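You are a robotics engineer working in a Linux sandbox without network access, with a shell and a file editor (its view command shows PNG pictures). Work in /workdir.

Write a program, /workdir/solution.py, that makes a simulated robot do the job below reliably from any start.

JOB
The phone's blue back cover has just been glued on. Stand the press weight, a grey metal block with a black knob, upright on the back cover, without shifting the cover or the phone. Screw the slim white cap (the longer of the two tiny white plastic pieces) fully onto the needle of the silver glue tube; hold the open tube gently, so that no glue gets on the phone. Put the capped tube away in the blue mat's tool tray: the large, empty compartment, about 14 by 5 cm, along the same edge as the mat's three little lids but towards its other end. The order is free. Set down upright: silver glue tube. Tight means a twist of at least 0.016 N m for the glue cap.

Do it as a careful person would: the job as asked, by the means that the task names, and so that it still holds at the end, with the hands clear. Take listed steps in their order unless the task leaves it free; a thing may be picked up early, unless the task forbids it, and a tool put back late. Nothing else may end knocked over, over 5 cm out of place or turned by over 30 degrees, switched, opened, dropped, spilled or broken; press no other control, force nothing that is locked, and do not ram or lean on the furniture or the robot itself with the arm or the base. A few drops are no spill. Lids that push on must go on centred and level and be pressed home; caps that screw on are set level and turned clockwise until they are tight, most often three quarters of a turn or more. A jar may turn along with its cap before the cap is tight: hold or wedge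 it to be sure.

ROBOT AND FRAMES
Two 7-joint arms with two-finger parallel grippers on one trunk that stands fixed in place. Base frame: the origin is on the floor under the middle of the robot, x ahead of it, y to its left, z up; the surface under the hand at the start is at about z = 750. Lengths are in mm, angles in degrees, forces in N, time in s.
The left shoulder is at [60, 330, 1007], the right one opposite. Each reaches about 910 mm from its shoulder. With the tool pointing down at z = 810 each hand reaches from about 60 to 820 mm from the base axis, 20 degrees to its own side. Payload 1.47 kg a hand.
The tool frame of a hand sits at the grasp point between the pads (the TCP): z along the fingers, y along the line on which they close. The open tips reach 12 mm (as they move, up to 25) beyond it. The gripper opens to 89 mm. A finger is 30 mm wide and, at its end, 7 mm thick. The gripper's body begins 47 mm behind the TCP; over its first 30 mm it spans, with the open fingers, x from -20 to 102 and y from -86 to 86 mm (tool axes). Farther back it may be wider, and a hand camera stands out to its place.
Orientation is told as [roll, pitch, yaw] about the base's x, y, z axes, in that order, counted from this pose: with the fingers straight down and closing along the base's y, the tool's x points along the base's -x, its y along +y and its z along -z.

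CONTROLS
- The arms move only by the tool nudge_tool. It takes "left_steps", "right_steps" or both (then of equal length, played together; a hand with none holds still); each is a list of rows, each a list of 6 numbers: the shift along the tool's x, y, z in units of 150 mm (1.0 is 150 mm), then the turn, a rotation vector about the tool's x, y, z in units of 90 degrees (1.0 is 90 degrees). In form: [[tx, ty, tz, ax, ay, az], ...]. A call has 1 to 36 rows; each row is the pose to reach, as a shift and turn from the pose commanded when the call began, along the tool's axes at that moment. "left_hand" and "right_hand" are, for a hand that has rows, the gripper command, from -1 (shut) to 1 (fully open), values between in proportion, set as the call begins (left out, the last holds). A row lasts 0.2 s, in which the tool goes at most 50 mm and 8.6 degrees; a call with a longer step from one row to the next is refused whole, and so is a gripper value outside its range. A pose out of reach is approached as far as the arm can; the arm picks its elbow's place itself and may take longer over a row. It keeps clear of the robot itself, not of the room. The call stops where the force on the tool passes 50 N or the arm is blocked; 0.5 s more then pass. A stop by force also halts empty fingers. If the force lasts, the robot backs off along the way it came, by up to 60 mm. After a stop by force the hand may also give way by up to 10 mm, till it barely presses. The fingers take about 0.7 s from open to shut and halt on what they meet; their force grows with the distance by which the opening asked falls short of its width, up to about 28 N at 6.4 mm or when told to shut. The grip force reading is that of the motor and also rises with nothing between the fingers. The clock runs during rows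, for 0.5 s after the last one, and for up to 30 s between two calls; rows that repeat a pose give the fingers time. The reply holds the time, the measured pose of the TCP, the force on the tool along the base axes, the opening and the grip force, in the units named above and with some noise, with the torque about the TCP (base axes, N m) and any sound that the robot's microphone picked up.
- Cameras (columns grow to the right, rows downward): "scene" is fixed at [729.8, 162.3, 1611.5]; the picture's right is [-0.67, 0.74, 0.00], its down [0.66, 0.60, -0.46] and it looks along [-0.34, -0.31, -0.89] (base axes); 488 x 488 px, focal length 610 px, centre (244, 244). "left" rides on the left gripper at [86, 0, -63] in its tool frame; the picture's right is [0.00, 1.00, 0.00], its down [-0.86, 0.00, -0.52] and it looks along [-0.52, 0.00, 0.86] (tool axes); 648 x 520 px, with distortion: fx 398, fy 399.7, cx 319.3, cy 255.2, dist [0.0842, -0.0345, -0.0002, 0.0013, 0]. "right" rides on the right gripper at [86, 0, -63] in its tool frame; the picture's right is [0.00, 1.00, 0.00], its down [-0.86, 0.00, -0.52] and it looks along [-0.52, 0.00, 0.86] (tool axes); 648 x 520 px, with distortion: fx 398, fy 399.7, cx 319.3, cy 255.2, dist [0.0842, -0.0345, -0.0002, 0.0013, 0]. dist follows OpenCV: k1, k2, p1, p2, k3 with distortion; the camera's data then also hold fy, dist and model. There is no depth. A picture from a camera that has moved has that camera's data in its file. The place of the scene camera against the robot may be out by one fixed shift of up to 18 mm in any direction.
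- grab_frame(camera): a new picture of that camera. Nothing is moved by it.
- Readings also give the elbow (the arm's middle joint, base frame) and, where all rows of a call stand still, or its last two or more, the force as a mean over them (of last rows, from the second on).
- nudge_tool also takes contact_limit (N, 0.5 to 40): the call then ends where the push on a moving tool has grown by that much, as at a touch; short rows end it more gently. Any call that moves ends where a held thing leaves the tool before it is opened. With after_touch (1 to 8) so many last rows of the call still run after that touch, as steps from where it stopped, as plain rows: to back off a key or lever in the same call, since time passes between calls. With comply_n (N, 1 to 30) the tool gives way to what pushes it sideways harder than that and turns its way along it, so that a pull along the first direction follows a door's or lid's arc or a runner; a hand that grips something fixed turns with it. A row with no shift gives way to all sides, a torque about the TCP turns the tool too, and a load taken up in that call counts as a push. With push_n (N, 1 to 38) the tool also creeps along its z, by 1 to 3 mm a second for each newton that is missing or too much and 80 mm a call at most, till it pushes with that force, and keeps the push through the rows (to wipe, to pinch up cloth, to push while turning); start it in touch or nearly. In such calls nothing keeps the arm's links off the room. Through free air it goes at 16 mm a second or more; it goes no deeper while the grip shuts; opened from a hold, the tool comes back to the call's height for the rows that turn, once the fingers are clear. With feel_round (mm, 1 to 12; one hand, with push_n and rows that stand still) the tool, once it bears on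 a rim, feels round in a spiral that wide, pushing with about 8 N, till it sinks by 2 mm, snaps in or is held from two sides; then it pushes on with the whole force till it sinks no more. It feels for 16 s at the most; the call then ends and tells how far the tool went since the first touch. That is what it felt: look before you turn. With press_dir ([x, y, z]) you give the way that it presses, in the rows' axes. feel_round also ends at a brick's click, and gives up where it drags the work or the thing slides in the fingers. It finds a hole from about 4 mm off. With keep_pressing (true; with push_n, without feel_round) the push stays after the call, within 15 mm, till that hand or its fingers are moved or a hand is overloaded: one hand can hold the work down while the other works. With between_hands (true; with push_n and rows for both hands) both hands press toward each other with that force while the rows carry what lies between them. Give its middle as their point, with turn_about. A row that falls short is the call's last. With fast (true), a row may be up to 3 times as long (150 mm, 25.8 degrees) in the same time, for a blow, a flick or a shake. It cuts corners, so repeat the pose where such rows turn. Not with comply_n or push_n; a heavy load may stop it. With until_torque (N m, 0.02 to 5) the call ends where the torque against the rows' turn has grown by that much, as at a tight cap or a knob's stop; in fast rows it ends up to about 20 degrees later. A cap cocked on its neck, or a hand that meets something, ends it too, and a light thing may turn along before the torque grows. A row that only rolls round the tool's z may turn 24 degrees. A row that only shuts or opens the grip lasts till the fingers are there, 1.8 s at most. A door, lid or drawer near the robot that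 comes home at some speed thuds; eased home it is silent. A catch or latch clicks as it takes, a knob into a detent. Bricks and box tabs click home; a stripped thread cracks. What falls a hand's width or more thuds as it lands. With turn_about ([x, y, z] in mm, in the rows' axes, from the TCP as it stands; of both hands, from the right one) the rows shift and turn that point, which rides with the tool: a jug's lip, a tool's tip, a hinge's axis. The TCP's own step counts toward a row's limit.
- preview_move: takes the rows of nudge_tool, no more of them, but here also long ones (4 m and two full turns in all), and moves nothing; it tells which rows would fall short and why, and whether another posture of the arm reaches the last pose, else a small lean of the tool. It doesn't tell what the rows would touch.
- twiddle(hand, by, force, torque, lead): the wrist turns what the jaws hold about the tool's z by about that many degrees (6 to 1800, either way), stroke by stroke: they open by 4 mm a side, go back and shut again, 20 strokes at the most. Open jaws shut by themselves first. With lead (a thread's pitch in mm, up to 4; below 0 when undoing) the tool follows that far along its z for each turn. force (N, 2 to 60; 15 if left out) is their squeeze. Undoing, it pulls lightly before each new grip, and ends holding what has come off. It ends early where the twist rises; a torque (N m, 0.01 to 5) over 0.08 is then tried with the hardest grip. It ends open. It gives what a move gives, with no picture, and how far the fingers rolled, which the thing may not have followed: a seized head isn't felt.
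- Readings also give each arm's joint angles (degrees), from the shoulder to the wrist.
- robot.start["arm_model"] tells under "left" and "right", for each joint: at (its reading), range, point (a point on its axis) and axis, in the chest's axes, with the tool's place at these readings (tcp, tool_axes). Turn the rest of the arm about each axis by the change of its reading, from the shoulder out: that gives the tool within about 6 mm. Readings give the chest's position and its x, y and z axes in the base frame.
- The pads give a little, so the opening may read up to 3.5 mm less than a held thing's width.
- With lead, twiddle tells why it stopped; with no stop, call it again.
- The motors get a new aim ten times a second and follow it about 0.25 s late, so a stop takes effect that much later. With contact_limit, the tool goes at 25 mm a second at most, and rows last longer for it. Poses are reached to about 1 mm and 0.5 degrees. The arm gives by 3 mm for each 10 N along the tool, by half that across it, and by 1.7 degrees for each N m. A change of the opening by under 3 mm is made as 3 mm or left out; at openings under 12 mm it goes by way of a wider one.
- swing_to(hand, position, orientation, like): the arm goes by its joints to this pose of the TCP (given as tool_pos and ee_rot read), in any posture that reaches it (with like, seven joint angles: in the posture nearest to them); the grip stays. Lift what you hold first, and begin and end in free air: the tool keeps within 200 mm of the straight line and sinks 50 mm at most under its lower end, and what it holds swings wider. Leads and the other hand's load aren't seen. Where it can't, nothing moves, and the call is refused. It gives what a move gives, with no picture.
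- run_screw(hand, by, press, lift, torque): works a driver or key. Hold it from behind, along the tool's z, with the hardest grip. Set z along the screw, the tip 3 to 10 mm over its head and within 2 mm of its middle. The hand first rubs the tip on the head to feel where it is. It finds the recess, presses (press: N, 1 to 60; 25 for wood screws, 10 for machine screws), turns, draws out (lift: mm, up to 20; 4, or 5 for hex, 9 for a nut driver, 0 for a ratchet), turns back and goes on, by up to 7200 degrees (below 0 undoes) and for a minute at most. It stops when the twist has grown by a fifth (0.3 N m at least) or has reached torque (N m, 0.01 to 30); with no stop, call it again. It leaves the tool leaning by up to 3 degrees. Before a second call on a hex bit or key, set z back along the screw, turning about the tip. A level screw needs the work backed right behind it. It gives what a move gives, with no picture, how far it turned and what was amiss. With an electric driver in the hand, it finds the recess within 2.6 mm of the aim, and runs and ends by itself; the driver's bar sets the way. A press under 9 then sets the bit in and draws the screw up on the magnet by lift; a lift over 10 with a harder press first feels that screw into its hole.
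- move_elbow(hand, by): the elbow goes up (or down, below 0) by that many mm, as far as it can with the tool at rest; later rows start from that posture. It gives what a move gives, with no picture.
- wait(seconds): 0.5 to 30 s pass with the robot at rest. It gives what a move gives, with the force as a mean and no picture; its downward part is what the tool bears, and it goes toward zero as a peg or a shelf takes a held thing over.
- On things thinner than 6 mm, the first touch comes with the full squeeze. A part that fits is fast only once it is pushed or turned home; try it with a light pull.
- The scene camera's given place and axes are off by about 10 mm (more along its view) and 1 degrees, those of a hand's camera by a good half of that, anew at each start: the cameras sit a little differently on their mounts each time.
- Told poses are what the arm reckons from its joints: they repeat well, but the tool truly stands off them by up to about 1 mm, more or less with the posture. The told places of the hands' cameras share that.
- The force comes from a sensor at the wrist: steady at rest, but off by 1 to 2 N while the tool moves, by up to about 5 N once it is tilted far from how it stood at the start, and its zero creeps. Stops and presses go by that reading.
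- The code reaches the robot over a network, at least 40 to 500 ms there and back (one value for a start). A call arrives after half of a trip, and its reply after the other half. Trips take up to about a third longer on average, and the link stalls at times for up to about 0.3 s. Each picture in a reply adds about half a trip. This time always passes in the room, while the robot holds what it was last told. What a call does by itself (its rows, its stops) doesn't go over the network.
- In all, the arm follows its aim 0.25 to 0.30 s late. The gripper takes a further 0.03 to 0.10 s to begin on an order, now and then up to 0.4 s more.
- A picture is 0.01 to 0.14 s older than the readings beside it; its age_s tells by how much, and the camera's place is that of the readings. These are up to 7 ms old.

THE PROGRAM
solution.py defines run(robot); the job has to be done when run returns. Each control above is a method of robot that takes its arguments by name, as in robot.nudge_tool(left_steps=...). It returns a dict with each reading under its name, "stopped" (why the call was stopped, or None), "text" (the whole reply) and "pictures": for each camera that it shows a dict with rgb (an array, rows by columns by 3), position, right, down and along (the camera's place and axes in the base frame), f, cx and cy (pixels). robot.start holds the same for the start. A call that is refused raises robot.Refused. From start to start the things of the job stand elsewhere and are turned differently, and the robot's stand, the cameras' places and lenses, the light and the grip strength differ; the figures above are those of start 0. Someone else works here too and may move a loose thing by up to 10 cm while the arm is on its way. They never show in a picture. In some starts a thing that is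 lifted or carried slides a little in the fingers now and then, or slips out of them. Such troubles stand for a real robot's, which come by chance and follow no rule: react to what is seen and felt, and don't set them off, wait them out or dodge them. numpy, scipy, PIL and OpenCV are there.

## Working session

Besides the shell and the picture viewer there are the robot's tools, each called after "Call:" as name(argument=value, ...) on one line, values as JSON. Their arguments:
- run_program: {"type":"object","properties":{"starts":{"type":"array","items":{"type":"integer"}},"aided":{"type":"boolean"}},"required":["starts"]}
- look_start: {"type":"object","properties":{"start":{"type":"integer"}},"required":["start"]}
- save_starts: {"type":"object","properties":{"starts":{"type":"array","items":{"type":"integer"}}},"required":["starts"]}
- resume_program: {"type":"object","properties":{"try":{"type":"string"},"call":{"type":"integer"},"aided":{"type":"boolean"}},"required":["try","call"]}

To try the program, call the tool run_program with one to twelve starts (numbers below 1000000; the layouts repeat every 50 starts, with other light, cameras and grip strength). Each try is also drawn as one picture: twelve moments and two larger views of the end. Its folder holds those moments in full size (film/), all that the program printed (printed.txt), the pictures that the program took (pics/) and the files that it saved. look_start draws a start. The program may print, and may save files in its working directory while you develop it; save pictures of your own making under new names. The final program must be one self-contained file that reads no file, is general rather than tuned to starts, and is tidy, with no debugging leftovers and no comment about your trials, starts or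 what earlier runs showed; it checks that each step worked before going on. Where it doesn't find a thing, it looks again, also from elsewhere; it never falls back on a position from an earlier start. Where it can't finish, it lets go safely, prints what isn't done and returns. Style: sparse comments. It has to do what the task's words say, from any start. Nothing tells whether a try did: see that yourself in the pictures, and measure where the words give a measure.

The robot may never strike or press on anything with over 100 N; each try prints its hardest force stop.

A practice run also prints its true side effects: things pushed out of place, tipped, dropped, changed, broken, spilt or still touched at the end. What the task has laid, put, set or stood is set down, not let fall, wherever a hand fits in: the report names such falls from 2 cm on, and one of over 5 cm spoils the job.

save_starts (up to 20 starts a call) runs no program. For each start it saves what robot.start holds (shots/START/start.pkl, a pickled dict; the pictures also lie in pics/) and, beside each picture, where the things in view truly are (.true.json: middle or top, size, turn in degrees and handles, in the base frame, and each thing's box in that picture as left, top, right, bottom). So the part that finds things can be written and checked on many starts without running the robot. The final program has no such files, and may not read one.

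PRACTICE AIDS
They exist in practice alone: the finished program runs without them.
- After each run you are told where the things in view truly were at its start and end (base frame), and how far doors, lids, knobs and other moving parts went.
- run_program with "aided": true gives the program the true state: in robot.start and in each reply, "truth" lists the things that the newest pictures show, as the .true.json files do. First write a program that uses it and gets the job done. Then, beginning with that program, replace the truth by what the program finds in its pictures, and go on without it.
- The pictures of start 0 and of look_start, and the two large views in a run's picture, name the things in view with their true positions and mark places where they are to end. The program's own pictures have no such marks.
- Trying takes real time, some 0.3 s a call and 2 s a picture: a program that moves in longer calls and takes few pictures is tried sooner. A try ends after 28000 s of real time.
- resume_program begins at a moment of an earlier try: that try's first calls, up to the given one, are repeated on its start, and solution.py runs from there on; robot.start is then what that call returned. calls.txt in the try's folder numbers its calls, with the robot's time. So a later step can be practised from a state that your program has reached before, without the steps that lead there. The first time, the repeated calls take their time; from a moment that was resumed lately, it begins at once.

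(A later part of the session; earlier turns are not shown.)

View /workdir/pics/m.png

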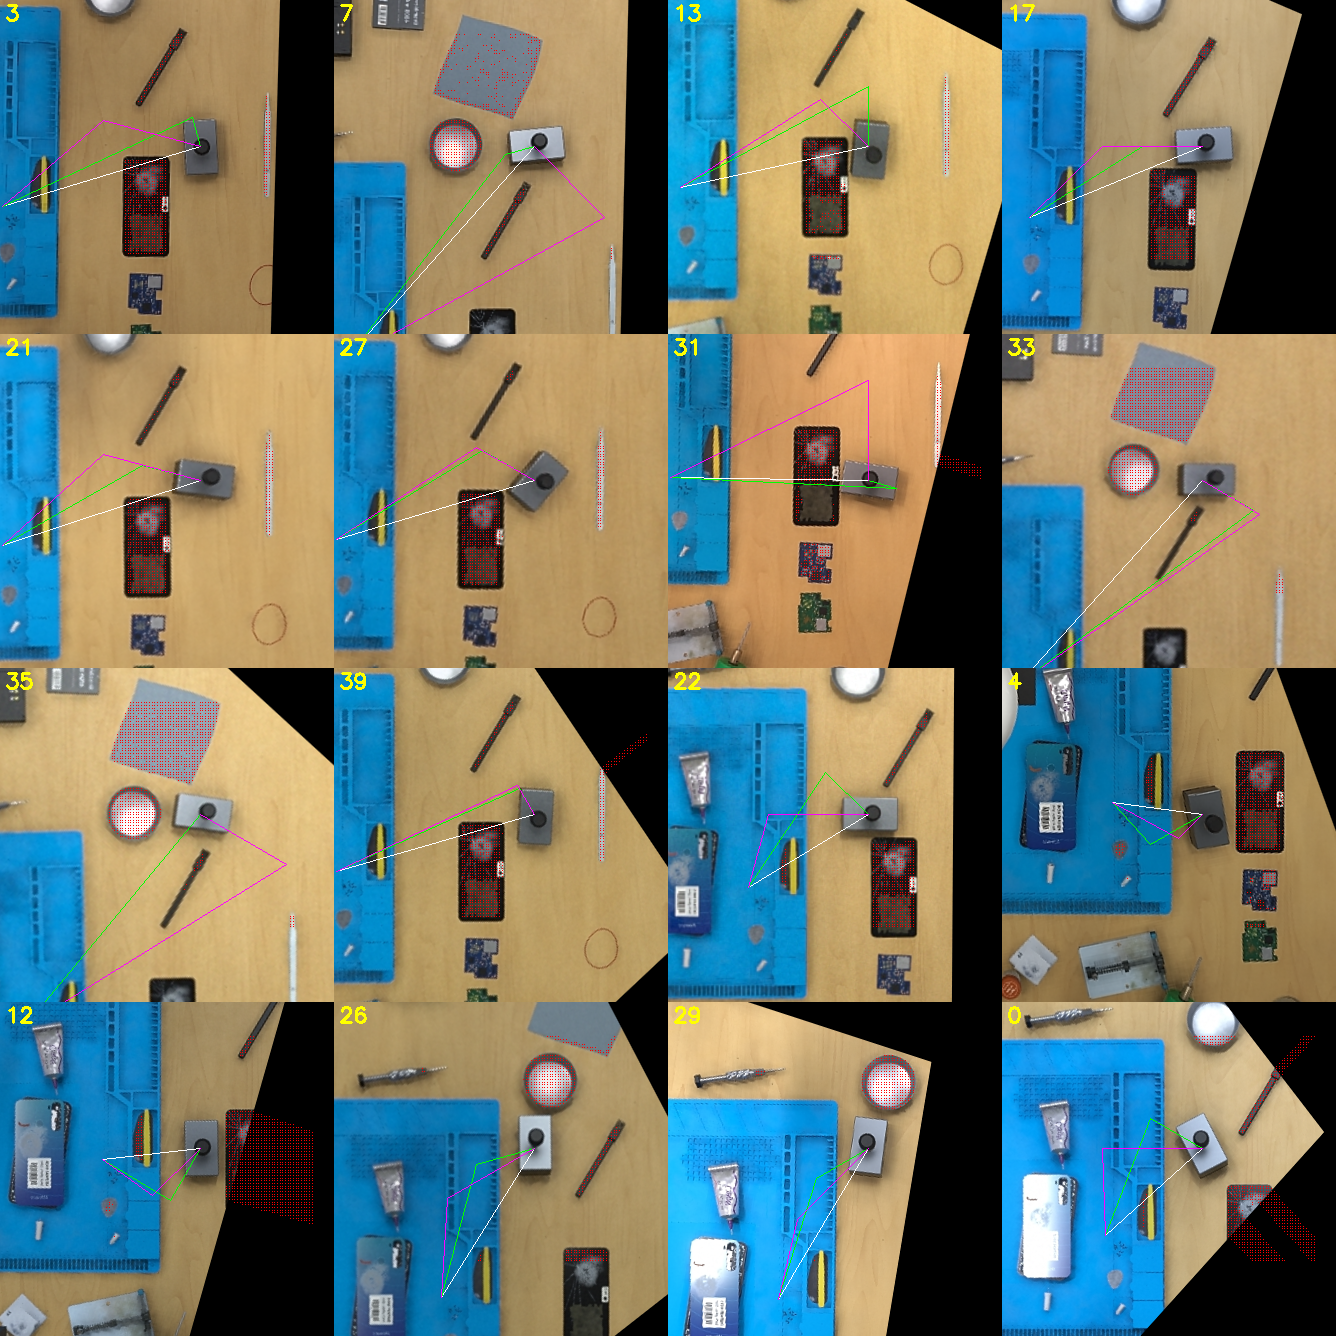

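```bash
cd /workdir && grep "fit v" runs/066_start135/log.txt | grep "lying open" | cut -c1-150; echo; grep -v "fit v\|travel" runs/056_start86/log.txt | cut -c1-130 | grep -n "PINCH\|grip\|TROUBLE" | head -40; echo; python3 - <<'E'
import glob,re
out=[]
for f in sorted(glob.glob('/workdir/runs/*/log.txt')):
    tight=False; step=''; G=[]
    for l in open(f):
        p=l.split()
        if len(p)>2 and p[1]=='STEP':
            step=p[2]
            if step in('tighten','stow'): tight=True
        if len(p)>2 and p[1]=='grip' and step=='stand_tube':
            g=float(re.search(r' g(\S+)',l[12:]).group(1))
            if g>6: G.append(('T' if tight else '')+str(g))
    if G: out.append(f.split('/')[-2].replace('_start','/')+':'+','.join(G))
print(' '.join(out))
E
```

```text
31      fit v1 lying open tube r280 [549.6 -61.2 753. ] a81 sc 0.76 err [-1.4  0.8] | [551, -62, 766] y171 t90
36      fit v2 lying open tube r110 [550.  -61.8 753. ] a81 sc 0.81 err [-1.   0.2] | [551, -62, 766] y171 t90
43      fit v3 lying open tube r28 [551.  -63.4 753. ] a81 sc 0.83 err [ 0.  -1.4] | [551, -62, 766] y171 t90
46      fit v4 lying open tube r18 [551.  -64.4 753. ] a81 sc 0.82 err [ 0.  -2.4] | [551, -62, 766] y171 t90
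56      fit v5 lying open tube r280 [515.8 -71.6 753. ] a94 sc 0.74 err [-1.2  0.4] | [517, -72, 766] y-176 t90
61      fit v6 lying open tube r110 [516.4 -72.  753. ] a94 sc 0.80 err [-0.6 -0. ] | [517, -72, 766] y-176 t90
68      fit v7 lying open tube r28 [517.4 -74.  753. ] a93 sc 0.83 err [ 0.4 -2. ] | [517, -72, 766] y-176 t90
71      fit v8 lying open tube r18 [517.4 -74.4 753. ] a93 sc 0.81 err [ 0.4 -2.4] | [517, -72, 766] y-176 t90

6:44   PINCH (20, 0, -12)
8:49   grip 29.8 r [ 553.1 -142.2  781.3] h81 l-12 w32.1 g3.9 F[ 0.5 -0.7  0.6] j6 49
9:57   TROUBLE the right hand lost what it held
10:58   grip 48.5 r [ 508.7 -256.1  846.8] h90 l79 w48.3 g0.1 F[-1.9  1.2  1.4] j6 88
13:79   PINCH (10, 0, 5)
15:84   TROUBLE the right hand lost what it held
16:84   grip 31.8 r [ 506.4 -301.3  780.4] h-92 l5 w32.1 g0.0 F[-0.2 -0.5  0.4] j6 33
17:85   grip 39.5 r [ 506.4 -301.3  780.4] h-92 l5 w40.0 g0.0 F[-0.1 -0.5  0.5] j6 33
18:87   TROUBLE the right hand lost what it held
19:87   grip 30.5 r [ 506.4 -301.2  780.6] h-92 l5 w30.5 g0.6 F[-0.2 -0.6  0.4] j6 33
20:88   grip 38.3 r [ 506.4 -301.1  780.6] h-92 l5 w38.3 g0.1 F[-0.1 -0.5  0.3] j6 33
21:89   grip 29.3 r [ 506.4 -301.1  780.6] h-92 l5 w30.5 g1.5 F[-0.2 -0.5  0.6] j6 33
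22:90   grip 37.4 r [ 506.4 -301.1  780.6] h-92 l5 w38.1 g0.2 F[-0.1 -0.6  0.4] j6 33
23:92   TROUBLE the right hand lost what it held
24:92   grip 28.4 r [ 506.5 -301.1  780.9] h-92 l5 w29.2 g1.8 F[-0.1 -0.5  0.5] j6 33
25:93   grip 36.7 r [ 506.5 -301.1  780.9] h-92 l5 w36.7 g0.0 F[-0.1 -0.4  0.3] j6 33
26:94   grip 27.7 r [ 506.5 -301.1  780.9] h-92 l5 w29.2 g1.5 F[-0.1 -0.2  0.5] j6 33
27:95   grip 35.8 r [ 506.5 -301.1  780.9] h-92 l5 w35.6 g0.1 F[-0.1 -0.4  0.4] j6 33
28:97   grip 26.8 r [ 506.5 -301.   781. ] h-92 l5 w28.9 g3.9 F[ 0.  -0.3  0.5] j6 33
29:100   TROUBLE the right hand lost what it held
30:101   grip 44.5 r [ 507.  -214.7  805.9] h-92 l5 w44.3 g0.0 F[-0.2 -0.2  0.2] j6 39
33:121   PINCH (10, 0, 5)
35:125   grip 31.8 r [ 505.  -245.3  779.9] h-91 l5 w31.6 g0.5 F[ 0.1 -0.4  0.5] j6 34
36:126   grip 39.6 r [ 504.9 -245.3  779.8] h-91 l5 w39.7 g0.1 F[-0.1 -0.3  0.5] j6 34
37:127   grip 30.6 r [ 505.  -245.3  779.9] h-91 l5 w30.8 g0.2 F[ 0.3 -0.5  0.6] j6 34
38:128   grip 38.3 r [ 505.  -245.3  779.9] h-91 l5 w38.9 g0.0 F[ 0.  -0.4  0.4] j6 34
39:130   grip 29.3 r [ 505.  -245.3  779.9] h-91 l5 w29.7 g0.4 F[ 0.2 -0.4  0.6] j6 34
40:131   grip 37.1 r [ 505.  -245.3  779.9] h-91 l5 w36.7 g0.1 F[-0.1 -0.2  0.4] j6 34
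41:132   grip 28.1 r [ 505.  -245.3  780. ] h-91 l5 w29.2 g2.4 F[ 0.3 -0.2  0.5] j6 34
42:133   grip 36.5 r [ 505.  -245.3  779.9] h-91 l5 w36.5 g0.0 F[ 0.2 -0.4  0.4] j6 34
43:134   grip 27.5 r [ 505.  -245.2  780. ] h-91 l5 w29.2 g2.5 F[ 0.1 -0.2  0.4] j6 35
44:135   grip 36.0 r [ 505.  -245.2  780. ] h-91 l5 w35.6 g0.1 F[-0.1 -0.3  0.3] j6 35
45:137   grip 27.0 r [ 505.  -245.2  780. ] h-91 l5 w28.9 g3.5 F[ 0.2 -0.4  0.4] j6 34
47:154   grip 46.4 r [ 508.6 -176.4  779.6] h90 l5 w46.4 g0.0 F[-0.5 -0.2 -0.1] j6 32
50:172   PINCH (20, 0, -12)
52:177   grip 29.8 r [ 507.7 -171.7  781.1] h90 l-12 w29.7 g0.7 F[ 0.5 -0.8  0.3] j6 43
53:178   grip 37.7 r [ 507.7 -171.7  781.1] h90 l-12 w37.5 g0.1 F[ 0.3 -0.8  0.2] j6 43
54:179   grip 28.7 r [ 507.7 -171.7  781.1] h90 l-12 w28.9 g0.5 F[ 0.5 -0.7  0.2] j6 43
55:180   grip 36.5 r [ 507.7 -171.7  781.1] h90 l-12 w36.7 g0.0 F[ 0.2 -0.6  0.1] j6 43
56:182   TROUBLE the right hand lost what it held

037/13:8.0 037/28:7.2 037/30:8.2,T8.5 037/7:7.2,6.7,6.4 039/28:6.9 039/30:6.8 039/7:6.3 045/2:6.1,6.9 045/3:7.8,7.0,T9.3,T12.8 046/59:7.3 046/60:8.0 047/62:6.8,6.6 047/66:7.4 047/68:7.6 047/69:6.3 047/70:7.4 048/64:T9.5,T13.6,T13.2,T13.4,T10.8,T10.0,T15.2,T10.7,T8.1,T15.8 048/72:T7.7,T11.9,T8.4,T11.3 048/73:T6.5,T11.9 049/74:8.9,T13.4,T7.8,T14.4,T10.1,T10.0,T15.1,T10.6,T8.5,T16.0,T8.5,T15.8,T12.7 049/75:T8.1,T12.6,T7.1,T10.6,T9.5,T13.0,T8.8,T11.1,T12.6,T7.7,T14.5,T7.5,T14.3,T8.3,T12.9,T7.3,T10.1,T7.1,T10.1,T6.8,T12.6,T6.6,T10.6,T6.7,T10.9 051/74:7.1,T8.7,T14.1,T7.1,T14.8,T10.3,T6.2,T10.1,T10.2,T12.4,T13.1,T10.6,T10.6,T14.0,T12.6,T10.1 051/76:8.1,T8.7,T13.1,T7.9,T13.3,T9.0,T13.3,T11.1,T6.2,T10.7,T6.5,T10.5,T11.0,T11.1,T8.8,T12.5,T9.2,T12.9,T10.9,T8.1,T13.4,T8.6,T12.5 053/81:7.4,8.3,9.3 053/83:6.3,7.4 056/79:T8.0,T12.1,T10.0 062/84:6.1 062/86:T6.6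,T13.0,T10.5,T10.0,T13.5,T10.3,T10.3,T9.9,T13.4,T10.4,T10.3,T9.8,T13.1,T10.2,T9.8,T13.0 063/57:T7.4,T13.6,T13.2,T9.4,T13.5,T12.9 063/63:7.8,T9.3,T17.0,T9.6,T15.4,T10.5,T11.1,T7.5,T14.0,T7.6,T16.6 063/86:T9.9,T14.0,T7.9,T12.7,T10.3,T6.5,T9.7,T13.9,T8.0,T13.1 066/135:8.4
```

```bash
cd /workdir && cat dev/sh.py; ls runs/066_start135/pics | grep png | tr '\n' ' '; python3 - <<'E'
from PIL import Image, ImageDraw
import glob
fs=sorted(glob.glob('/workdir/runs/066_start135/pics/*_right.png'))[4:12]
fs=[fs[i] for i in (0,1,3,4,5,6)]
W,H=486,390
im=Image.new('RGB',(W*3,H*2))
for i,f in enumerate(fs):
    p=Image.open(f).convert('RGB').resize((W,H)); ImageDraw.Draw(p).text((5,5),f[-13:],fill='red'); im.paste(p,(i%3*W,i//3*H))
im.save('/workdir/pics/m.png')
E
```

```text
import sys; sys.path.insert(0,'dev')
from data import *
V,C=load(sys.argv[1]); sc=float(sys.argv[3])
ims=[]
for k in sys.argv[4:]:
    im=cv2.resize(V[int(k)].rgb,None,fx=sc,fy=sc,interpolation=cv2.INTER_AREA); cv2.putText(im,k,(3,15),0,0.6,(255,0,0),2); ims.append(im)
sheet(ims,int(sys.argv[2]))
000_left.png 000_right.png 000_scene.png 006_scene.png 010_left.png 017_right.png 022_right.png 025_right.png 029_right.png 034_right.png 036_right.png 045_right.png 049_right.png 054_right.png 056_right.png 069_right.png 079_right.png 084_right.png 088_right.png 091_right.png 100_right.png 102_right.png 126_right.png 130_right.png 133_right.png 136_right.png 144_left.png 147_left.png 162_right.png 
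```

View /workdir/pics/m.png

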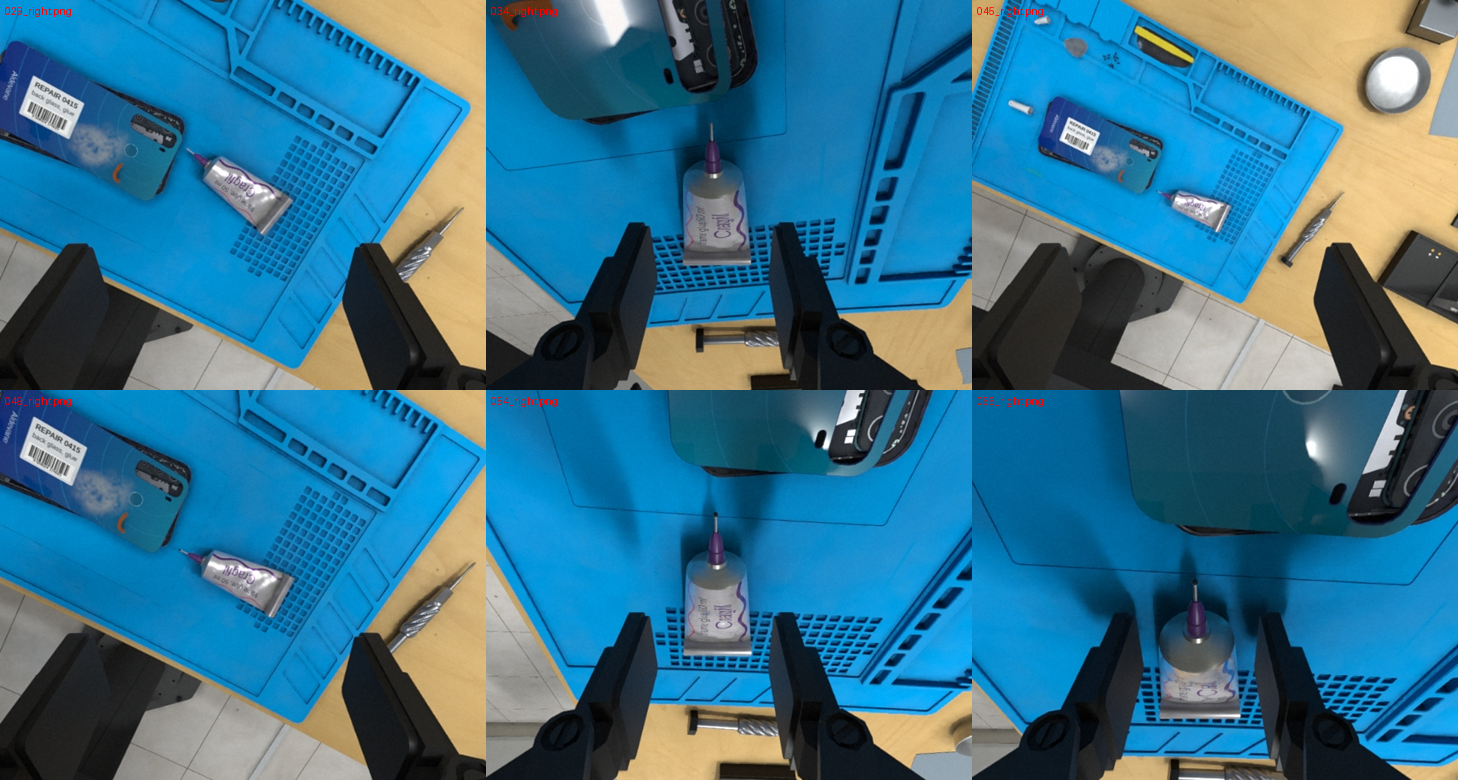

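```bash
cd /workdir && sed -n '28,66p' runs/066_start135/calls.txt | tr '\n' ';'; cat > solution.py <<'E'
def run(robot):
    print(robot.start["text"][:0], robot.start["right_width"], robot.start["right_finger_force"])
E
```

```text
28 45.7 s nudge_tool;29 45.7 s grab_frame;30 47.1 s nudge_tool;31 49.5 s nudge_tool;32 50.7 s nudge_tool;33 53.1 s nudge_tool;34 54.9 s swing_to;35 56.2 s nudge_tool;36 56.3 s grab_frame;37 59.6 s swing_to;38 60.6 s nudge_tool;39 60.7 s grab_frame;40 64.2 s nudge_tool;41 66.1 s swing_to;42 68.1 s nudge_tool;43 68.1 s grab_frame;44 70.9 s nudge_tool;45 71.0 s grab_frame;46 72.5 s nudge_tool;47 73.7 s nudge_tool;48 75.4 s nudge_tool;49 76.6 s nudge_tool;50 78.3 s nudge_tool;51 79.5 s nudge_tool;52 80.9 s nudge_tool;53 86.1 s nudge_tool;54 87.1 s nudge_tool;55 87.1 s grab_frame;56 89.6 s nudge_tool;57 91.3 s nudge_tool;58 92.3 s nudge_tool;59 94.3 s nudge_tool;60 96.7 s nudge_tool;61 97.8 s swing_to;62 99.6 s nudge_tool;63 99.7 s grab_frame;64 102.9 s nudge_tool;65 106.5 s swing_to;66 107.8 s nudge_tool;
```

Call:
resume_program(try="066_start135", call=45)

```text
start 135: the program ran to its end; ended at 71 s after 0 calls; force stops 0; side effects: none; picture: runs/067_start135/film.png
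truly, at the start (base frame, mm): press weight middle [885.0, -232.0, 776.0], turned -171.0 degrees; phone back cover middle [534.0, 75.0, 762.0], turned -90.0 degrees; glue tube middle [551.0, -62.0, 766.0], turned 171.0 degrees; mat tool tray top [672.0, -87.0, 753.0], turned -90.0 degrees; screwdriver swivel cap middle [505.0, -236.0, 759.0], turned to 0.0 degrees (shut 0.0, open 360.0); precision screwdriver middle [570.0, -247.0, 757.0], turned 81.0 degrees; sensor ribbon middle [512.0, 32.0, 762.0]; glue cap middle [533.0, 189.0, 757.0], turned -175.0 degrees; opened phone middle [534.0, 75.0, 757.0], turned -83.0 degrees; silicone repair mat middle [560.0, 19.0, 754.0], turned -90.0 degrees; paste jar lid middle [473.0, 350.0, 769.0], turned -90.0 degrees; stained wipe middle [508.0, 321.0, 754.0], its own corners [[513.0, 289.0, 750.0], [507.0, 282.0, 751.0], [500.0, 289.0, 752.0], [500.0, 298.0, 753.0]], 31% lying open; solder paste jar middle [473.0, 350.0, 760.0], turned -90.0 degrees; metal opening pick middle [635.0, 155.0, 755.0], turned -90.0 degrees; dispensing tip middle [643.0, 201.0, 756.0], turned -144.0 degrees; holder thumb screw middle [596.0, 332.0, 772.0], turned to 0.0 degrees (shut 0.0, open 360.0)
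truly, at the end (base frame, mm): press weight middle [885.0, -232.0, 776.0], turned -171.0 degrees; phone back cover middle [534.0, 75.0, 762.0], turned -90.0 degrees; glue tube middle [517.0, -72.0, 766.0], turned -176.0 degrees; mat tool tray top [672.0, -87.0, 753.0], turned -90.0 degrees; sensor ribbon middle [512.0, 32.0, 762.0]; silicone repair mat middle [560.0, 19.0, 754.0], turned -90.0 degrees; opened phone middle [534.0, 75.0, 757.0], turned -83.0 degrees; screwdriver swivel cap middle [505.0, -236.0, 759.0], turned to 0.0 degrees (shut 0.0, open 360.0); precision screwdriver middle [570.0, -247.0, 757.0], turned 81.0 degrees; plastic pry card middle [684.0, 53.0, 753.0], turned -90.0 degrees; yellow spudger middle [690.0, 53.0, 757.0], turned -90.0 degrees; metal opening pick middle [635.0, 155.0, 755.0], turned -90.0 degrees; paste jar lid middle [473.0, 350.0, 769.0], turned -90.0 degrees; glue cap middle [533.0, 189.0, 757.0], turned -175.0 degrees; right mat lid middle [685.0, 124.0, 759.0], turned to -0.0 degrees (shut 0.0, open 150.0); solder paste jar middle [473.0, 350.0, 760.0], turned -90.0 degrees
truly, parts that move: screwdriver swivel cap turns from 0 (shut) to 360 (open) degrees: 0 at the start, 0 to 0 on the way, 0 at the end; holder thumb screw turns from 0 (shut) to 360 (open) degrees: 0 at the start, 0 to 0 on the way, 0 at the end; holder backstop slides from 0 (shut) to 20 (open) mm: 0 at the start, 0 to 0 on the way, 0 at the end; sprung holder jaw slides from 0 (shut) to 24 (open) mm: -0 at the start, -0 to -0 on the way, -0 at the end; charger switch slides from 0 (shut) to 10 (open) mm: 0 at the start, 0 to 0 on the way, 0 at the end; right mat lid turns from 0 (shut) to 150 (open) degrees: -0 at the start, -0 to -0 on the way, -0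 at the end; middle mat lid turns from 0 (shut) to 150 (open) degrees: -0 at the start, -0 to -0 on the way, -0 at the end; left mat lid turns from 0 (shut) to 150 (open) degrees: -0 at the start, -0 to -0 on the way, -0 at the end
 45.9 0.0
```

Call:
resume_program(try="066_start135", call=47)

```text
start 135: the program ran to its end; ended at 74 s after 0 calls; force stops 0; side effects: none; picture: runs/068_start135/film.png
truly, at the start (base frame, mm): press weight middle [885.0, -232.0, 776.0], turned -171.0 degrees; phone back cover middle [534.0, 75.0, 762.0], turned -90.0 degrees; glue tube middle [551.0, -62.0, 766.0], turned 171.0 degrees; mat tool tray top [672.0, -87.0, 753.0], turned -90.0 degrees; screwdriver swivel cap middle [505.0, -236.0, 759.0], turned to 0.0 degrees (shut 0.0, open 360.0); precision screwdriver middle [570.0, -247.0, 757.0], turned 81.0 degrees; sensor ribbon middle [512.0, 32.0, 762.0]; glue cap middle [533.0, 189.0, 757.0], turned -175.0 degrees; opened phone middle [534.0, 75.0, 757.0], turned -83.0 degrees; silicone repair mat middle [560.0, 19.0, 754.0], turned -90.0 degrees; paste jar lid middle [473.0, 350.0, 769.0], turned -90.0 degrees; stained wipe middle [508.0, 321.0, 754.0], its own corners [[513.0, 289.0, 750.0], [507.0, 282.0, 751.0], [500.0, 289.0, 752.0], [500.0, 298.0, 753.0]], 31% lying open; solder paste jar middle [473.0, 350.0, 760.0], turned -90.0 degrees; metal opening pick middle [635.0, 155.0, 755.0], turned -90.0 degrees; dispensing tip middle [643.0, 201.0, 756.0], turned -144.0 degrees; holder thumb screw middle [596.0, 332.0, 772.0], turned to 0.0 degrees (shut 0.0, open 360.0)
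truly, at the end (base frame, mm): press weight middle [885.0, -232.0, 776.0], turned -171.0 degrees; phone back cover middle [534.0, 75.0, 762.0], turned -90.0 degrees; glue tube middle [518.0, -72.0, 766.0], turned -177.0 degrees; mat tool tray top [672.0, -87.0, 753.0], turned -90.0 degrees; silicone repair mat middle [560.0, 19.0, 754.0], turned -90.0 degrees; opened phone middle [534.0, 75.0, 757.0], turned -83.0 degrees; screwdriver swivel cap middle [505.0, -236.0, 759.0], turned to 0.0 degrees (shut 0.0, open 360.0); precision screwdriver middle [570.0, -247.0, 757.0], turned 81.0 degrees; plastic pry card middle [684.0, 53.0, 753.0], turned -90.0 degrees; yellow spudger middle [690.0, 53.0, 757.0], turned -90.0 degrees; metal opening pick middle [635.0, 155.0, 755.0], turned -90.0 degrees; paste jar lid middle [473.0, 350.0, 769.0], turned -90.0 degrees; glue cap middle [533.0, 189.0, 757.0], turned -175.0 degrees; right mat lid middle [685.0, 124.0, 759.0], turned to -0.0 degrees (shut 0.0, open 150.0); solder paste jar middle [473.0, 350.0, 760.0], turned -90.0 degrees; stained wipe middle [508.0, 321.0, 754.0], its own corners [[513.0, 289.0, 750.0], [507.0, 282.0, 751.0], [500.0, 289.0, 752.0], [500.0, 298.0, 753.0]], 31% lying open
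truly, parts that move: screwdriver swivel cap turns from 0 (shut) to 360 (open) degrees: 0 at the start, 0 to 0 on the way, 0 at the end; holder thumb screw turns from 0 (shut) to 360 (open) degrees: 0 at the start, 0 to 0 on the way, 0 at the end; right mat lid turns from 0 (shut) to 150 (open) degrees: -0 at the start, -0 to -0 on the way, -0 at the end
 40.0 0.0
```

Call:
resume_program(try="066_start135", call=52)

```text
start 135: the program ran to its end; ended at 81 s after 0 calls; force stops 0; side effects: glue tube broken; glue tube is still touched; picture: runs/069_start135/film.png
truly, at the start (base frame, mm): press weight middle [885.0, -232.0, 776.0], turned -171.0 degrees; phone back cover middle [534.0, 75.0, 762.0], turned -90.0 degrees; glue tube middle [551.0, -62.0, 766.0], turned 171.0 degrees; mat tool tray top [672.0, -87.0, 753.0], turned -90.0 degrees; screwdriver swivel cap middle [505.0, -236.0, 759.0], turned to 0.0 degrees (shut 0.0, open 360.0); precision screwdriver middle [570.0, -247.0, 757.0], turned 81.0 degrees; sensor ribbon middle [512.0, 32.0, 762.0]; glue cap middle [533.0, 189.0, 757.0], turned -175.0 degrees; opened phone middle [534.0, 75.0, 757.0], turned -83.0 degrees; silicone repair mat middle [560.0, 19.0, 754.0], turned -90.0 degrees; paste jar lid middle [473.0, 350.0, 769.0], turned -90.0 degrees; stained wipe middle [508.0, 321.0, 754.0], its own corners [[513.0, 289.0, 750.0], [507.0, 282.0, 751.0], [500.0, 289.0, 752.0], [500.0, 298.0, 753.0]], 31% lying open; solder paste jar middle [473.0, 350.0, 760.0], turned -90.0 degrees; metal opening pick middle [635.0, 155.0, 755.0], turned -90.0 degrees; dispensing tip middle [643.0, 201.0, 756.0], turned -144.0 degrees; holder thumb screw middle [596.0,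 332.0, 772.0], turned to 0.0 degrees (shut 0.0, open 360.0)
truly, at the end (base frame, mm): press weight middle [885.0, -232.0, 776.0], turned -171.0 degrees; phone back cover middle [534.0, 75.0, 762.0], turned -90.0 degrees; glue tube middle [518.0, -72.0, 766.0], turned -177.0 degrees; mat tool tray top [672.0, -87.0, 753.0], turned -90.0 degrees; silicone repair mat middle [560.0, 19.0, 754.0], turned -90.0 degrees; opened phone middle [534.0, 75.0, 757.0], turned -83.0 degrees; screwdriver swivel cap middle [505.0, -236.0, 759.0], turned to 0.0 degrees (shut 0.0, open 360.0); precision screwdriver middle [570.0, -247.0, 757.0], turned 81.0 degrees; plastic pry card middle [684.0, 53.0, 753.0], turned -90.0 degrees; yellow spudger middle [690.0, 53.0, 757.0], turned -90.0 degrees; metal opening pick middle [635.0, 155.0, 755.0], turned -90.0 degrees; paste jar lid middle [473.0, 350.0, 769.0], turned -90.0 degrees; glue cap middle [533.0, 189.0, 757.0], turned -175.0 degrees; right mat lid middle [685.0, 124.0, 759.0], turned to -0.0 degrees (shut 0.0, open 150.0); solder paste jar middle [473.0, 350.0, 760.0], turned -90.0 degrees; stained wipe middle [508.0, 321.0, 754.0], its own corners [[513.0, 289.0, 750.0], [507.0, 282.0, 751.0], [500.0, 289.0, 752.0], [500.0, 298.0, 753.0]], 31% lying open
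truly, parts that move: screwdriver swivel cap turns from 0 (shut) to 360 (open) degrees: 0 at the start, 0 to 0 on the way, 0 at the end; holder thumb screw turns from 0 (shut) to 360 (open) degrees: 0 at the start, 0 to 0 on the way, 0 at the end; right mat lid turns from 0 (shut) to 150 (open) degrees: -0 at the start, -0 to -0 on the way, -0 at the end
 29.7 5.4
```

```bash
cd /workdir && cat > solution.py <<'E'
import re
def run(robot):
    for i,w in enumerate((29.7,40.0,31.0,38.5,29.5,37.5,28.5)):
        r=robot.nudge_tool(right_steps=[[0]*6]*2,right_hand=2*w/88.8-1)
        extra=[l[:150] for l in r['text'].split('\n') if not re.match(r'(left_|right_|clock|chest|truth)',l.strip()) and l.strip()]
        p=robot.grab_frame(camera='right')
        t=[t for t in p.get('truth',[]) if t['name']=='glue tube']
        print(w,r['right_width'],r['right_finger_force'],r['right_ft_force'],r['stopped'],extra[:3] if i in(0,2) else [e for e in extra if 'sound' in e or 'heard' in e],{k:v for k,v in t[0].items() if k not in('name','foot_top_z')} if t else None)
E
```

```text
(no output)
```

Call:
resume_program(try="066_start135", call=45, aided=true)

```text
start 135: the program ran to its end; ended at 82 s after 14 calls; force stops 0; side effects: glue tube is still touched; picture: runs/070_start135/film.png
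truly, at the start (base frame, mm): press weight middle [885.0, -232.0, 776.0], turned -171.0 degrees; phone back cover middle [534.0, 75.0, 762.0], turned -90.0 degrees; glue tube middle [551.0, -62.0, 766.0], turned 171.0 degrees; mat tool tray top [672.0, -87.0, 753.0], turned -90.0 degrees; screwdriver swivel cap middle [505.0, -236.0, 759.0], turned to 0.0 degrees (shut 0.0, open 360.0); precision screwdriver middle [570.0, -247.0, 757.0], turned 81.0 degrees; sensor ribbon middle [512.0, 32.0, 762.0]; glue cap middle [533.0, 189.0, 757.0], turned -175.0 degrees; opened phone middle [534.0, 75.0, 757.0], turned -83.0 degrees; silicone repair mat middle [560.0, 19.0, 754.0], turned -90.0 degrees; paste jar lid middle [473.0, 350.0, 769.0], turned -90.0 degrees; stained wipe middle [508.0, 321.0, 754.0], its own corners [[513.0, 289.0, 750.0], [507.0, 282.0, 751.0], [500.0, 289.0, 752.0], [500.0, 298.0, 753.0]], 31% lying open; solder paste jar middle [473.0, 350.0, 760.0], turned -90.0 degrees; metal opening pick middle [635.0, 155.0, 755.0], turned -90.0 degrees; dispensing tip middle [643.0, 201.0, 756.0], turned -144.0 degrees; holder thumb screw middle [596.0, 332.0, 772.0], turned to 0.0 degrees (shut 0.0, open 360.0)
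truly, at the end (base frame, mm): press weight middle [885.0, -232.0, 776.0], turned -171.0 degrees; phone back cover middle [534.0, 75.0, 762.0], turned -90.0 degrees; glue tube middle [518.0, -72.0, 766.0], turned -177.0 degrees; mat tool tray top [672.0, -87.0, 753.0], turned -90.0 degrees; silicone repair mat middle [560.0, 19.0, 754.0], turned -90.0 degrees; opened phone middle [534.0, 75.0, 757.0], turned -83.0 degrees; screwdriver swivel cap middle [505.0, -236.0, 759.0], turned to 0.0 degrees (shut 0.0, open 360.0); precision screwdriver middle [570.0, -247.0, 757.0], turned 81.0 degrees; plastic pry card middle [684.0, 53.0, 753.0], turned -90.0 degrees; yellow spudger middle [690.0, 53.0, 757.0], turned -90.0 degrees; metal opening pick middle [635.0, 155.0, 755.0], turned -90.0 degrees; paste jar lid middle [473.0, 350.0, 769.0], turned -90.0 degrees; glue cap middle [533.0, 189.0, 757.0], turned -175.0 degrees; right mat lid middle [685.0, 124.0, 759.0], turned to -0.0 degrees (shut 0.0, open 150.0); solder paste jar middle [473.0, 350.0, 760.0], turned -90.0 degrees; stained wipe middle [508.0, 321.0, 754.0], its own corners [[513.0, 289.0, 750.0], [507.0, 282.0, 751.0], [500.0, 289.0, 752.0], [500.0, 298.0, 753.0]], 31% lying open
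truly, parts that move: screwdriver swivel cap turns from 0 (shut) to 360 (open) degrees: 0 at the start, 0 to 0 on the way, 0 at the end; holder thumb screw turns from 0 (shut) to 360 (open) degrees: 0 at the start, 0 to 0 on the way, 0 at the end; right mat lid turns from 0 (shut) to 150 (open) degrees: -0 at the start, -0 to -0 on the way, -0 at the end
29.7 31.6 7.7 [-0.1, 0.2, 0.1] None ["right joints allow a turn about the tool's z of: [270.0, -140.0]"] {'centre': [518.0, -72.0, 766.0], 'size': [42.0, 27.0, 106.0], 'yaw': -177.0, 'tilt': 90}
40.0 40.0 0.0 [0.0, 0.0, 0.1] None [] {'centre': [518.0, -72.0, 766.0], 'size': [42.0, 27.0, 106.0], 'yaw': -177.0, 'tilt': 90}
31.0 30.8 0.4 [0.1, 0.3, 0.0] stopped in row 2 (right hand): the held thing left the tool; the commanded pose is now the measured one ["right joints allow a turn about the tool's z of: [270.0, -140.0]", 'stopped in row 2 (right hand): the held thing left the tool; the commanded pose is now the measured one'] {'centre': [518.0, -72.0, 766.0], 'size': [42.0, 27.0, 106.0], 'yaw': -177.0, 'tilt': 90}
38.5 38.9 0.1 [0.1, 0.1, -0.2] None [] {'centre': [518.0, -72.0, 766.0], 'size': [42.0, 27.0, 106.0], 'yaw': -177.0, 'tilt': 90}
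29.5 30.0 1.6 [-0.2, 0.1, 0.0] stopped in row 2 (right hand): the held thing left the tool; the commanded pose is now the measured one [] {'centre': [518.0, -72.0, 766.0], 'size': [42.0, 27.0, 106.0], 'yaw': -177.0, 'tilt': 90}
37.5 36.7 0.1 [0.0, 0.2, 0.1] None [] {'centre': [518.0, -72.0, 766.0], 'size': [42.0, 27.0, 106.0], 'yaw': -177.0, 'tilt': 90}
28.5 30.0 4.5 [-0.1, 0.2, 0.0] None [] {'centre': [518.0, -72.0, 766.0], 'size': [42.0, 27.0, 106.0], 'yaw': -177.0, 'tilt': 90}
```

```bash
cd /workdir && python3 - <<'E'
import glob,re
for f in sorted(glob.glob('/workdir/runs/*/log.txt')):
    name=f.split('/')[-2].replace('_start','/')
    if int(name[:3])<47: continue
    step=''; out=[]; n=0; last=None; lost=False
    for l in open(f):
        p=l.split()
        if len(p)<3: continue
        if p[1]=='STEP':
            step=p[2]
            if step=='tighten': out.append('CAP')
        if p[1]=='PINCH': out.append('['+p[2].strip('(,')+']'); last=None; k=0
        if p[1]=='TROUBLE' and 'lost' in l: lost=True; continue
        if p[1]=='grip' and step=='stand_tube':
            c=float(p[2]); w,g=map(float,re.search(r' w(\S+) g(\S+)',l).groups())
            if c<35.5 and (g>0.15 or lost or w<32.5): out.append('%s/%s%s'%(w,g,'L'*lost)); n+=1
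        lost=False
    if n>=4 and name not in('049/75','051/76','051/74','048/64'): print(name,' '.join(out)[:520])
E
```

```text
047/62 31.7/3.6 31.7/6.8 31.7/4.3 31.7/6.6 CAP
048/72 31.7/3.7 31.7/6.0 CAP 31.3/7.7 31.3/11.9 31.3/8.4 31.3/11.3
049/74 [20.0] 31.6/5.0 31.6/8.9 CAP [20.0] 31.2/13.4 [-8] 36.0/7.8 35.2/14.4 [20.0] 30.8/10.1 [20.0] 30.4/10.0 30.4/15.1 [20.0] 30.8/10.6 [20.0] 30.4/8.5 30.0/16.0 [20.0] 30.4/8.5 30.0/15.8 [20.0] 29.2/4.0 29.2/12.7
053/79 [20] 31.6/5.7 [20] 31.6/5.4 [20] 31.6/5.1 [10] [20] 31.6/5.6 [20] 31.6/5.2 [20] 31.6/5.7 CAP
053/81 [20] 31.6/5.6 [20] [20] 30.5/3.6 30.5/7.4 [20] [10] 32.1/0.8 31.6/4.9 31.6/5.4 [20] [10] 31.3/0.0 30.8/2.8 30.5/8.3 [20] [10] 31.3/0.3 30.8/3.1 30.5/4.6 30.5/9.3 [20] 30.0/1.0 29.7/6.0
053/83 [20] [20] 31.6/4.6 31.6/6.3 [20] 31.6/4.1 31.6/7.4 CAP
056/79 [20] 32.0/3.2 CAP [10] 32.3/8.0 32.3/12.1 [20] 31.6/10.0
056/86 [20] 32.1/3.9 [10] 32.1/0.0L 30.5/0.6L 30.5/1.5 29.2/1.8L 29.2/1.5 28.9/3.9 [10] 31.6/0.5 30.8/0.2 29.7/0.4 29.2/2.4 29.2/2.5 28.9/3.5 [20] 29.7/0.7 28.9/0.5 28.1/1.2L 28.1/1.8 27.5/3.2 [20] 30.5/0.0 28.4/0.0 28.1/0.8 27.5/3.7 CAP
062/86 [20] 31.6/5.1 CAP [10] 32.4/6.6 32.1/13.0 [20] 31.6/10.5 [20] 31.6/10.0 31.6/13.5 [20] 31.6/10.3 [20] 31.6/10.3 [20] 31.6/9.9 31.6/13.4 [20] 31.6/10.4 [20] 31.6/10.3 [20] 31.6/9.8 34.3/0.2 31.6/13.1 [20] 31.3/10.2 [20] 31.6/9.8 31.3/13.0
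063/57 [20] 32.0/4.6 CAP [10] 32.0/7.4 32.0/13.6 [20] 31.6/13.2 [10] 32.4/9.4 32.4/13.5 [20] 31.6/12.9
063/63 [20] 31.5/7.8 31.5/2.7 30.4/1.2L 30.4/3.8 CAP [10] 30.8/4.4 30.4/9.3 30.4/17.0 [20] 30.1/9.6 30.1/15.4 [10] 30.4/5.5 30.4/10.5 [20] 30.1/11.1 [10] 31.1/7.5 30.8/14.0 [20] 30.1/7.6 30.1/16.6
063/86 [20] 31.6/5.5 [20] 31.6/5.5 CAP [10] 32.4/5.2 32.1/9.9 31.3/14.0 [20] 30.8/7.9 30.8/12.7 [20] 31.3/10.3 [10] 32.1/6.5 31.6/9.7 31.6/13.9 [20] 31.3/8.0 30.8/13.1
066/135 [20] 31.6/5.5 [20] 31.6/8.4 30.8/0.1L 30.0/1.6L 29.7/5.4
```

```bash
cd /workdir && cat > solution.py <<'E'
def run(robot):
    def g(w):
        r=robot.nudge_tool(right_steps=[[0]*6]*2,right_hand=2*w/88.8-1)
        return '%s/%s%s'%(r['right_width'],r['right_finger_force'],'L' if r['stopped'] else '')
    for start,end,n in ((46,29.7,8),(34,29.7,8),(38,29.7,6),(46,30.4,5),(34,30.4,5),(46,31,4),(34,31,4),(40,31,4),(46,29.7,3)):
        out=[]
        for _ in range(n):
            g(start); out.append(g(end))
        print(start,end,*out)
E
```

```text
(no output)
```

Call:
resume_program(try="066_start135", call=45)

```text
start 135: the program ran to its end; ended at 185 s after 94 calls; force stops 0; side effects: glue tube is still touched; picture: runs/071_start135/film.png
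truly, at the start (base frame, mm): press weight middle [885.0, -232.0, 776.0], turned -171.0 degrees; phone back cover middle [534.0, 75.0, 762.0], turned -90.0 degrees; glue tube middle [551.0, -62.0, 766.0], turned 171.0 degrees; mat tool tray top [672.0, -87.0, 753.0], turned -90.0 degrees; screwdriver swivel cap middle [505.0, -236.0, 759.0], turned to 0.0 degrees (shut 0.0, open 360.0); precision screwdriver middle [570.0, -247.0, 757.0], turned 81.0 degrees; sensor ribbon middle [512.0, 32.0, 762.0]; glue cap middle [533.0, 189.0, 757.0], turned -175.0 degrees; opened phone middle [534.0, 75.0, 757.0], turned -83.0 degrees; silicone repair mat middle [560.0, 19.0, 754.0], turned -90.0 degrees; paste jar lid middle [473.0, 350.0, 769.0], turned -90.0 degrees; stained wipe middle [508.0, 321.0, 754.0], its own corners [[513.0, 289.0, 750.0], [507.0, 282.0, 751.0], [500.0, 289.0, 752.0], [500.0, 298.0, 753.0]], 31% lying open; solder paste jar middle [473.0, 350.0, 760.0], turned -90.0 degrees; metal opening pick middle [635.0, 155.0, 755.0], turned -90.0 degrees; dispensing tip middle [643.0, 201.0, 756.0], turned -144.0 degrees; holder thumb screw middle [596.0, 332.0, 772.0], turned to 0.0 degrees (shut 0.0, open 360.0)
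truly, at the end (base frame, mm): press weight middle [885.0, -232.0, 776.0], turned -171.0 degrees; phone back cover middle [534.0, 75.0, 762.0], turned -90.0 degrees; glue tube middle [518.0, -71.0, 766.0], turned -178.0 degrees; mat tool tray top [672.0, -87.0, 753.0], turned -90.0 degrees; silicone repair mat middle [560.0, 19.0, 754.0], turned -90.0 degrees; opened phone middle [534.0, 75.0, 757.0], turned -83.0 degrees; screwdriver swivel cap middle [505.0, -236.0, 759.0], turned to 0.0 degrees (shut 0.0, open 360.0); precision screwdriver middle [570.0, -247.0, 757.0], turned 81.0 degrees; plastic pry card middle [684.0, 53.0, 753.0], turned -90.0 degrees; yellow spudger middle [690.0, 53.0, 757.0], turned -90.0 degrees; metal opening pick middle [636.0, 155.0, 755.0], turned -90.0 degrees; paste jar lid middle [473.0, 350.0, 769.0], turned -90.0 degrees; glue cap middle [533.0, 189.0, 757.0], turned -175.0 degrees; right mat lid middle [685.0, 124.0, 759.0], turned to -0.0 degrees (shut 0.0, open 150.0); solder paste jar middle [473.0, 350.0, 760.0], turned -90.0 degrees; stained wipe middle [508.0, 321.0, 754.0], its own corners [[513.0, 289.0, 750.0], [507.0, 282.0, 751.0], [500.0, 289.0, 752.0], [500.0, 298.0, 753.0]], 31% lying open
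truly, parts that move: screwdriver swivel cap turns from 0 (shut) to 360 (open) degrees: 0 at the start, 0 to 0 on the way, 0 at the end; holder thumb screw turns from 0 (shut) to 360 (open) degrees: 0 at the start, 0 to 0 on the way, 0 at the end; right mat lid turns from 0 (shut) to 150 (open) degrees: -0 at the start, -0 to -0 on the way, -0 at the end
46 29.7 31.6/7.7 31.6/7.5 31.6/8.0 31.6/7.3 31.6/8.1 31.6/9.1 31.6/8.5 31.6/8.5
34 29.7 31.6/8.1 31.6/7.9 31.6/8.5 31.6/8.3 31.6/8.1 31.6/8.1 31.6/8.4 31.6/7.5
38 29.7 31.6/8.6 31.6/7.9 31.6/6.7 31.6/8.1 31.6/8.1 31.6/8.2
46 30.4 32.1/4.4 32.1/5.7 32.1/4.0 32.1/6.1 32.1/3.6
34 30.4 32.1/5.9 32.1/6.7 32.1/5.9 32.1/6.0 32.1/5.1
46 31 31.6/0.0L 31.6/0.1 31.6/0.1 31.6/0.1
34 31 31.6/0.0 31.6/0.1 31.3/0.0 31.3/0.1
40 31 31.3/0.0 31.3/0.1 31.3/0.2 31.3/0.1
46 29.7 30.8/2.9 30.8/2.6 30.8/2.5
```

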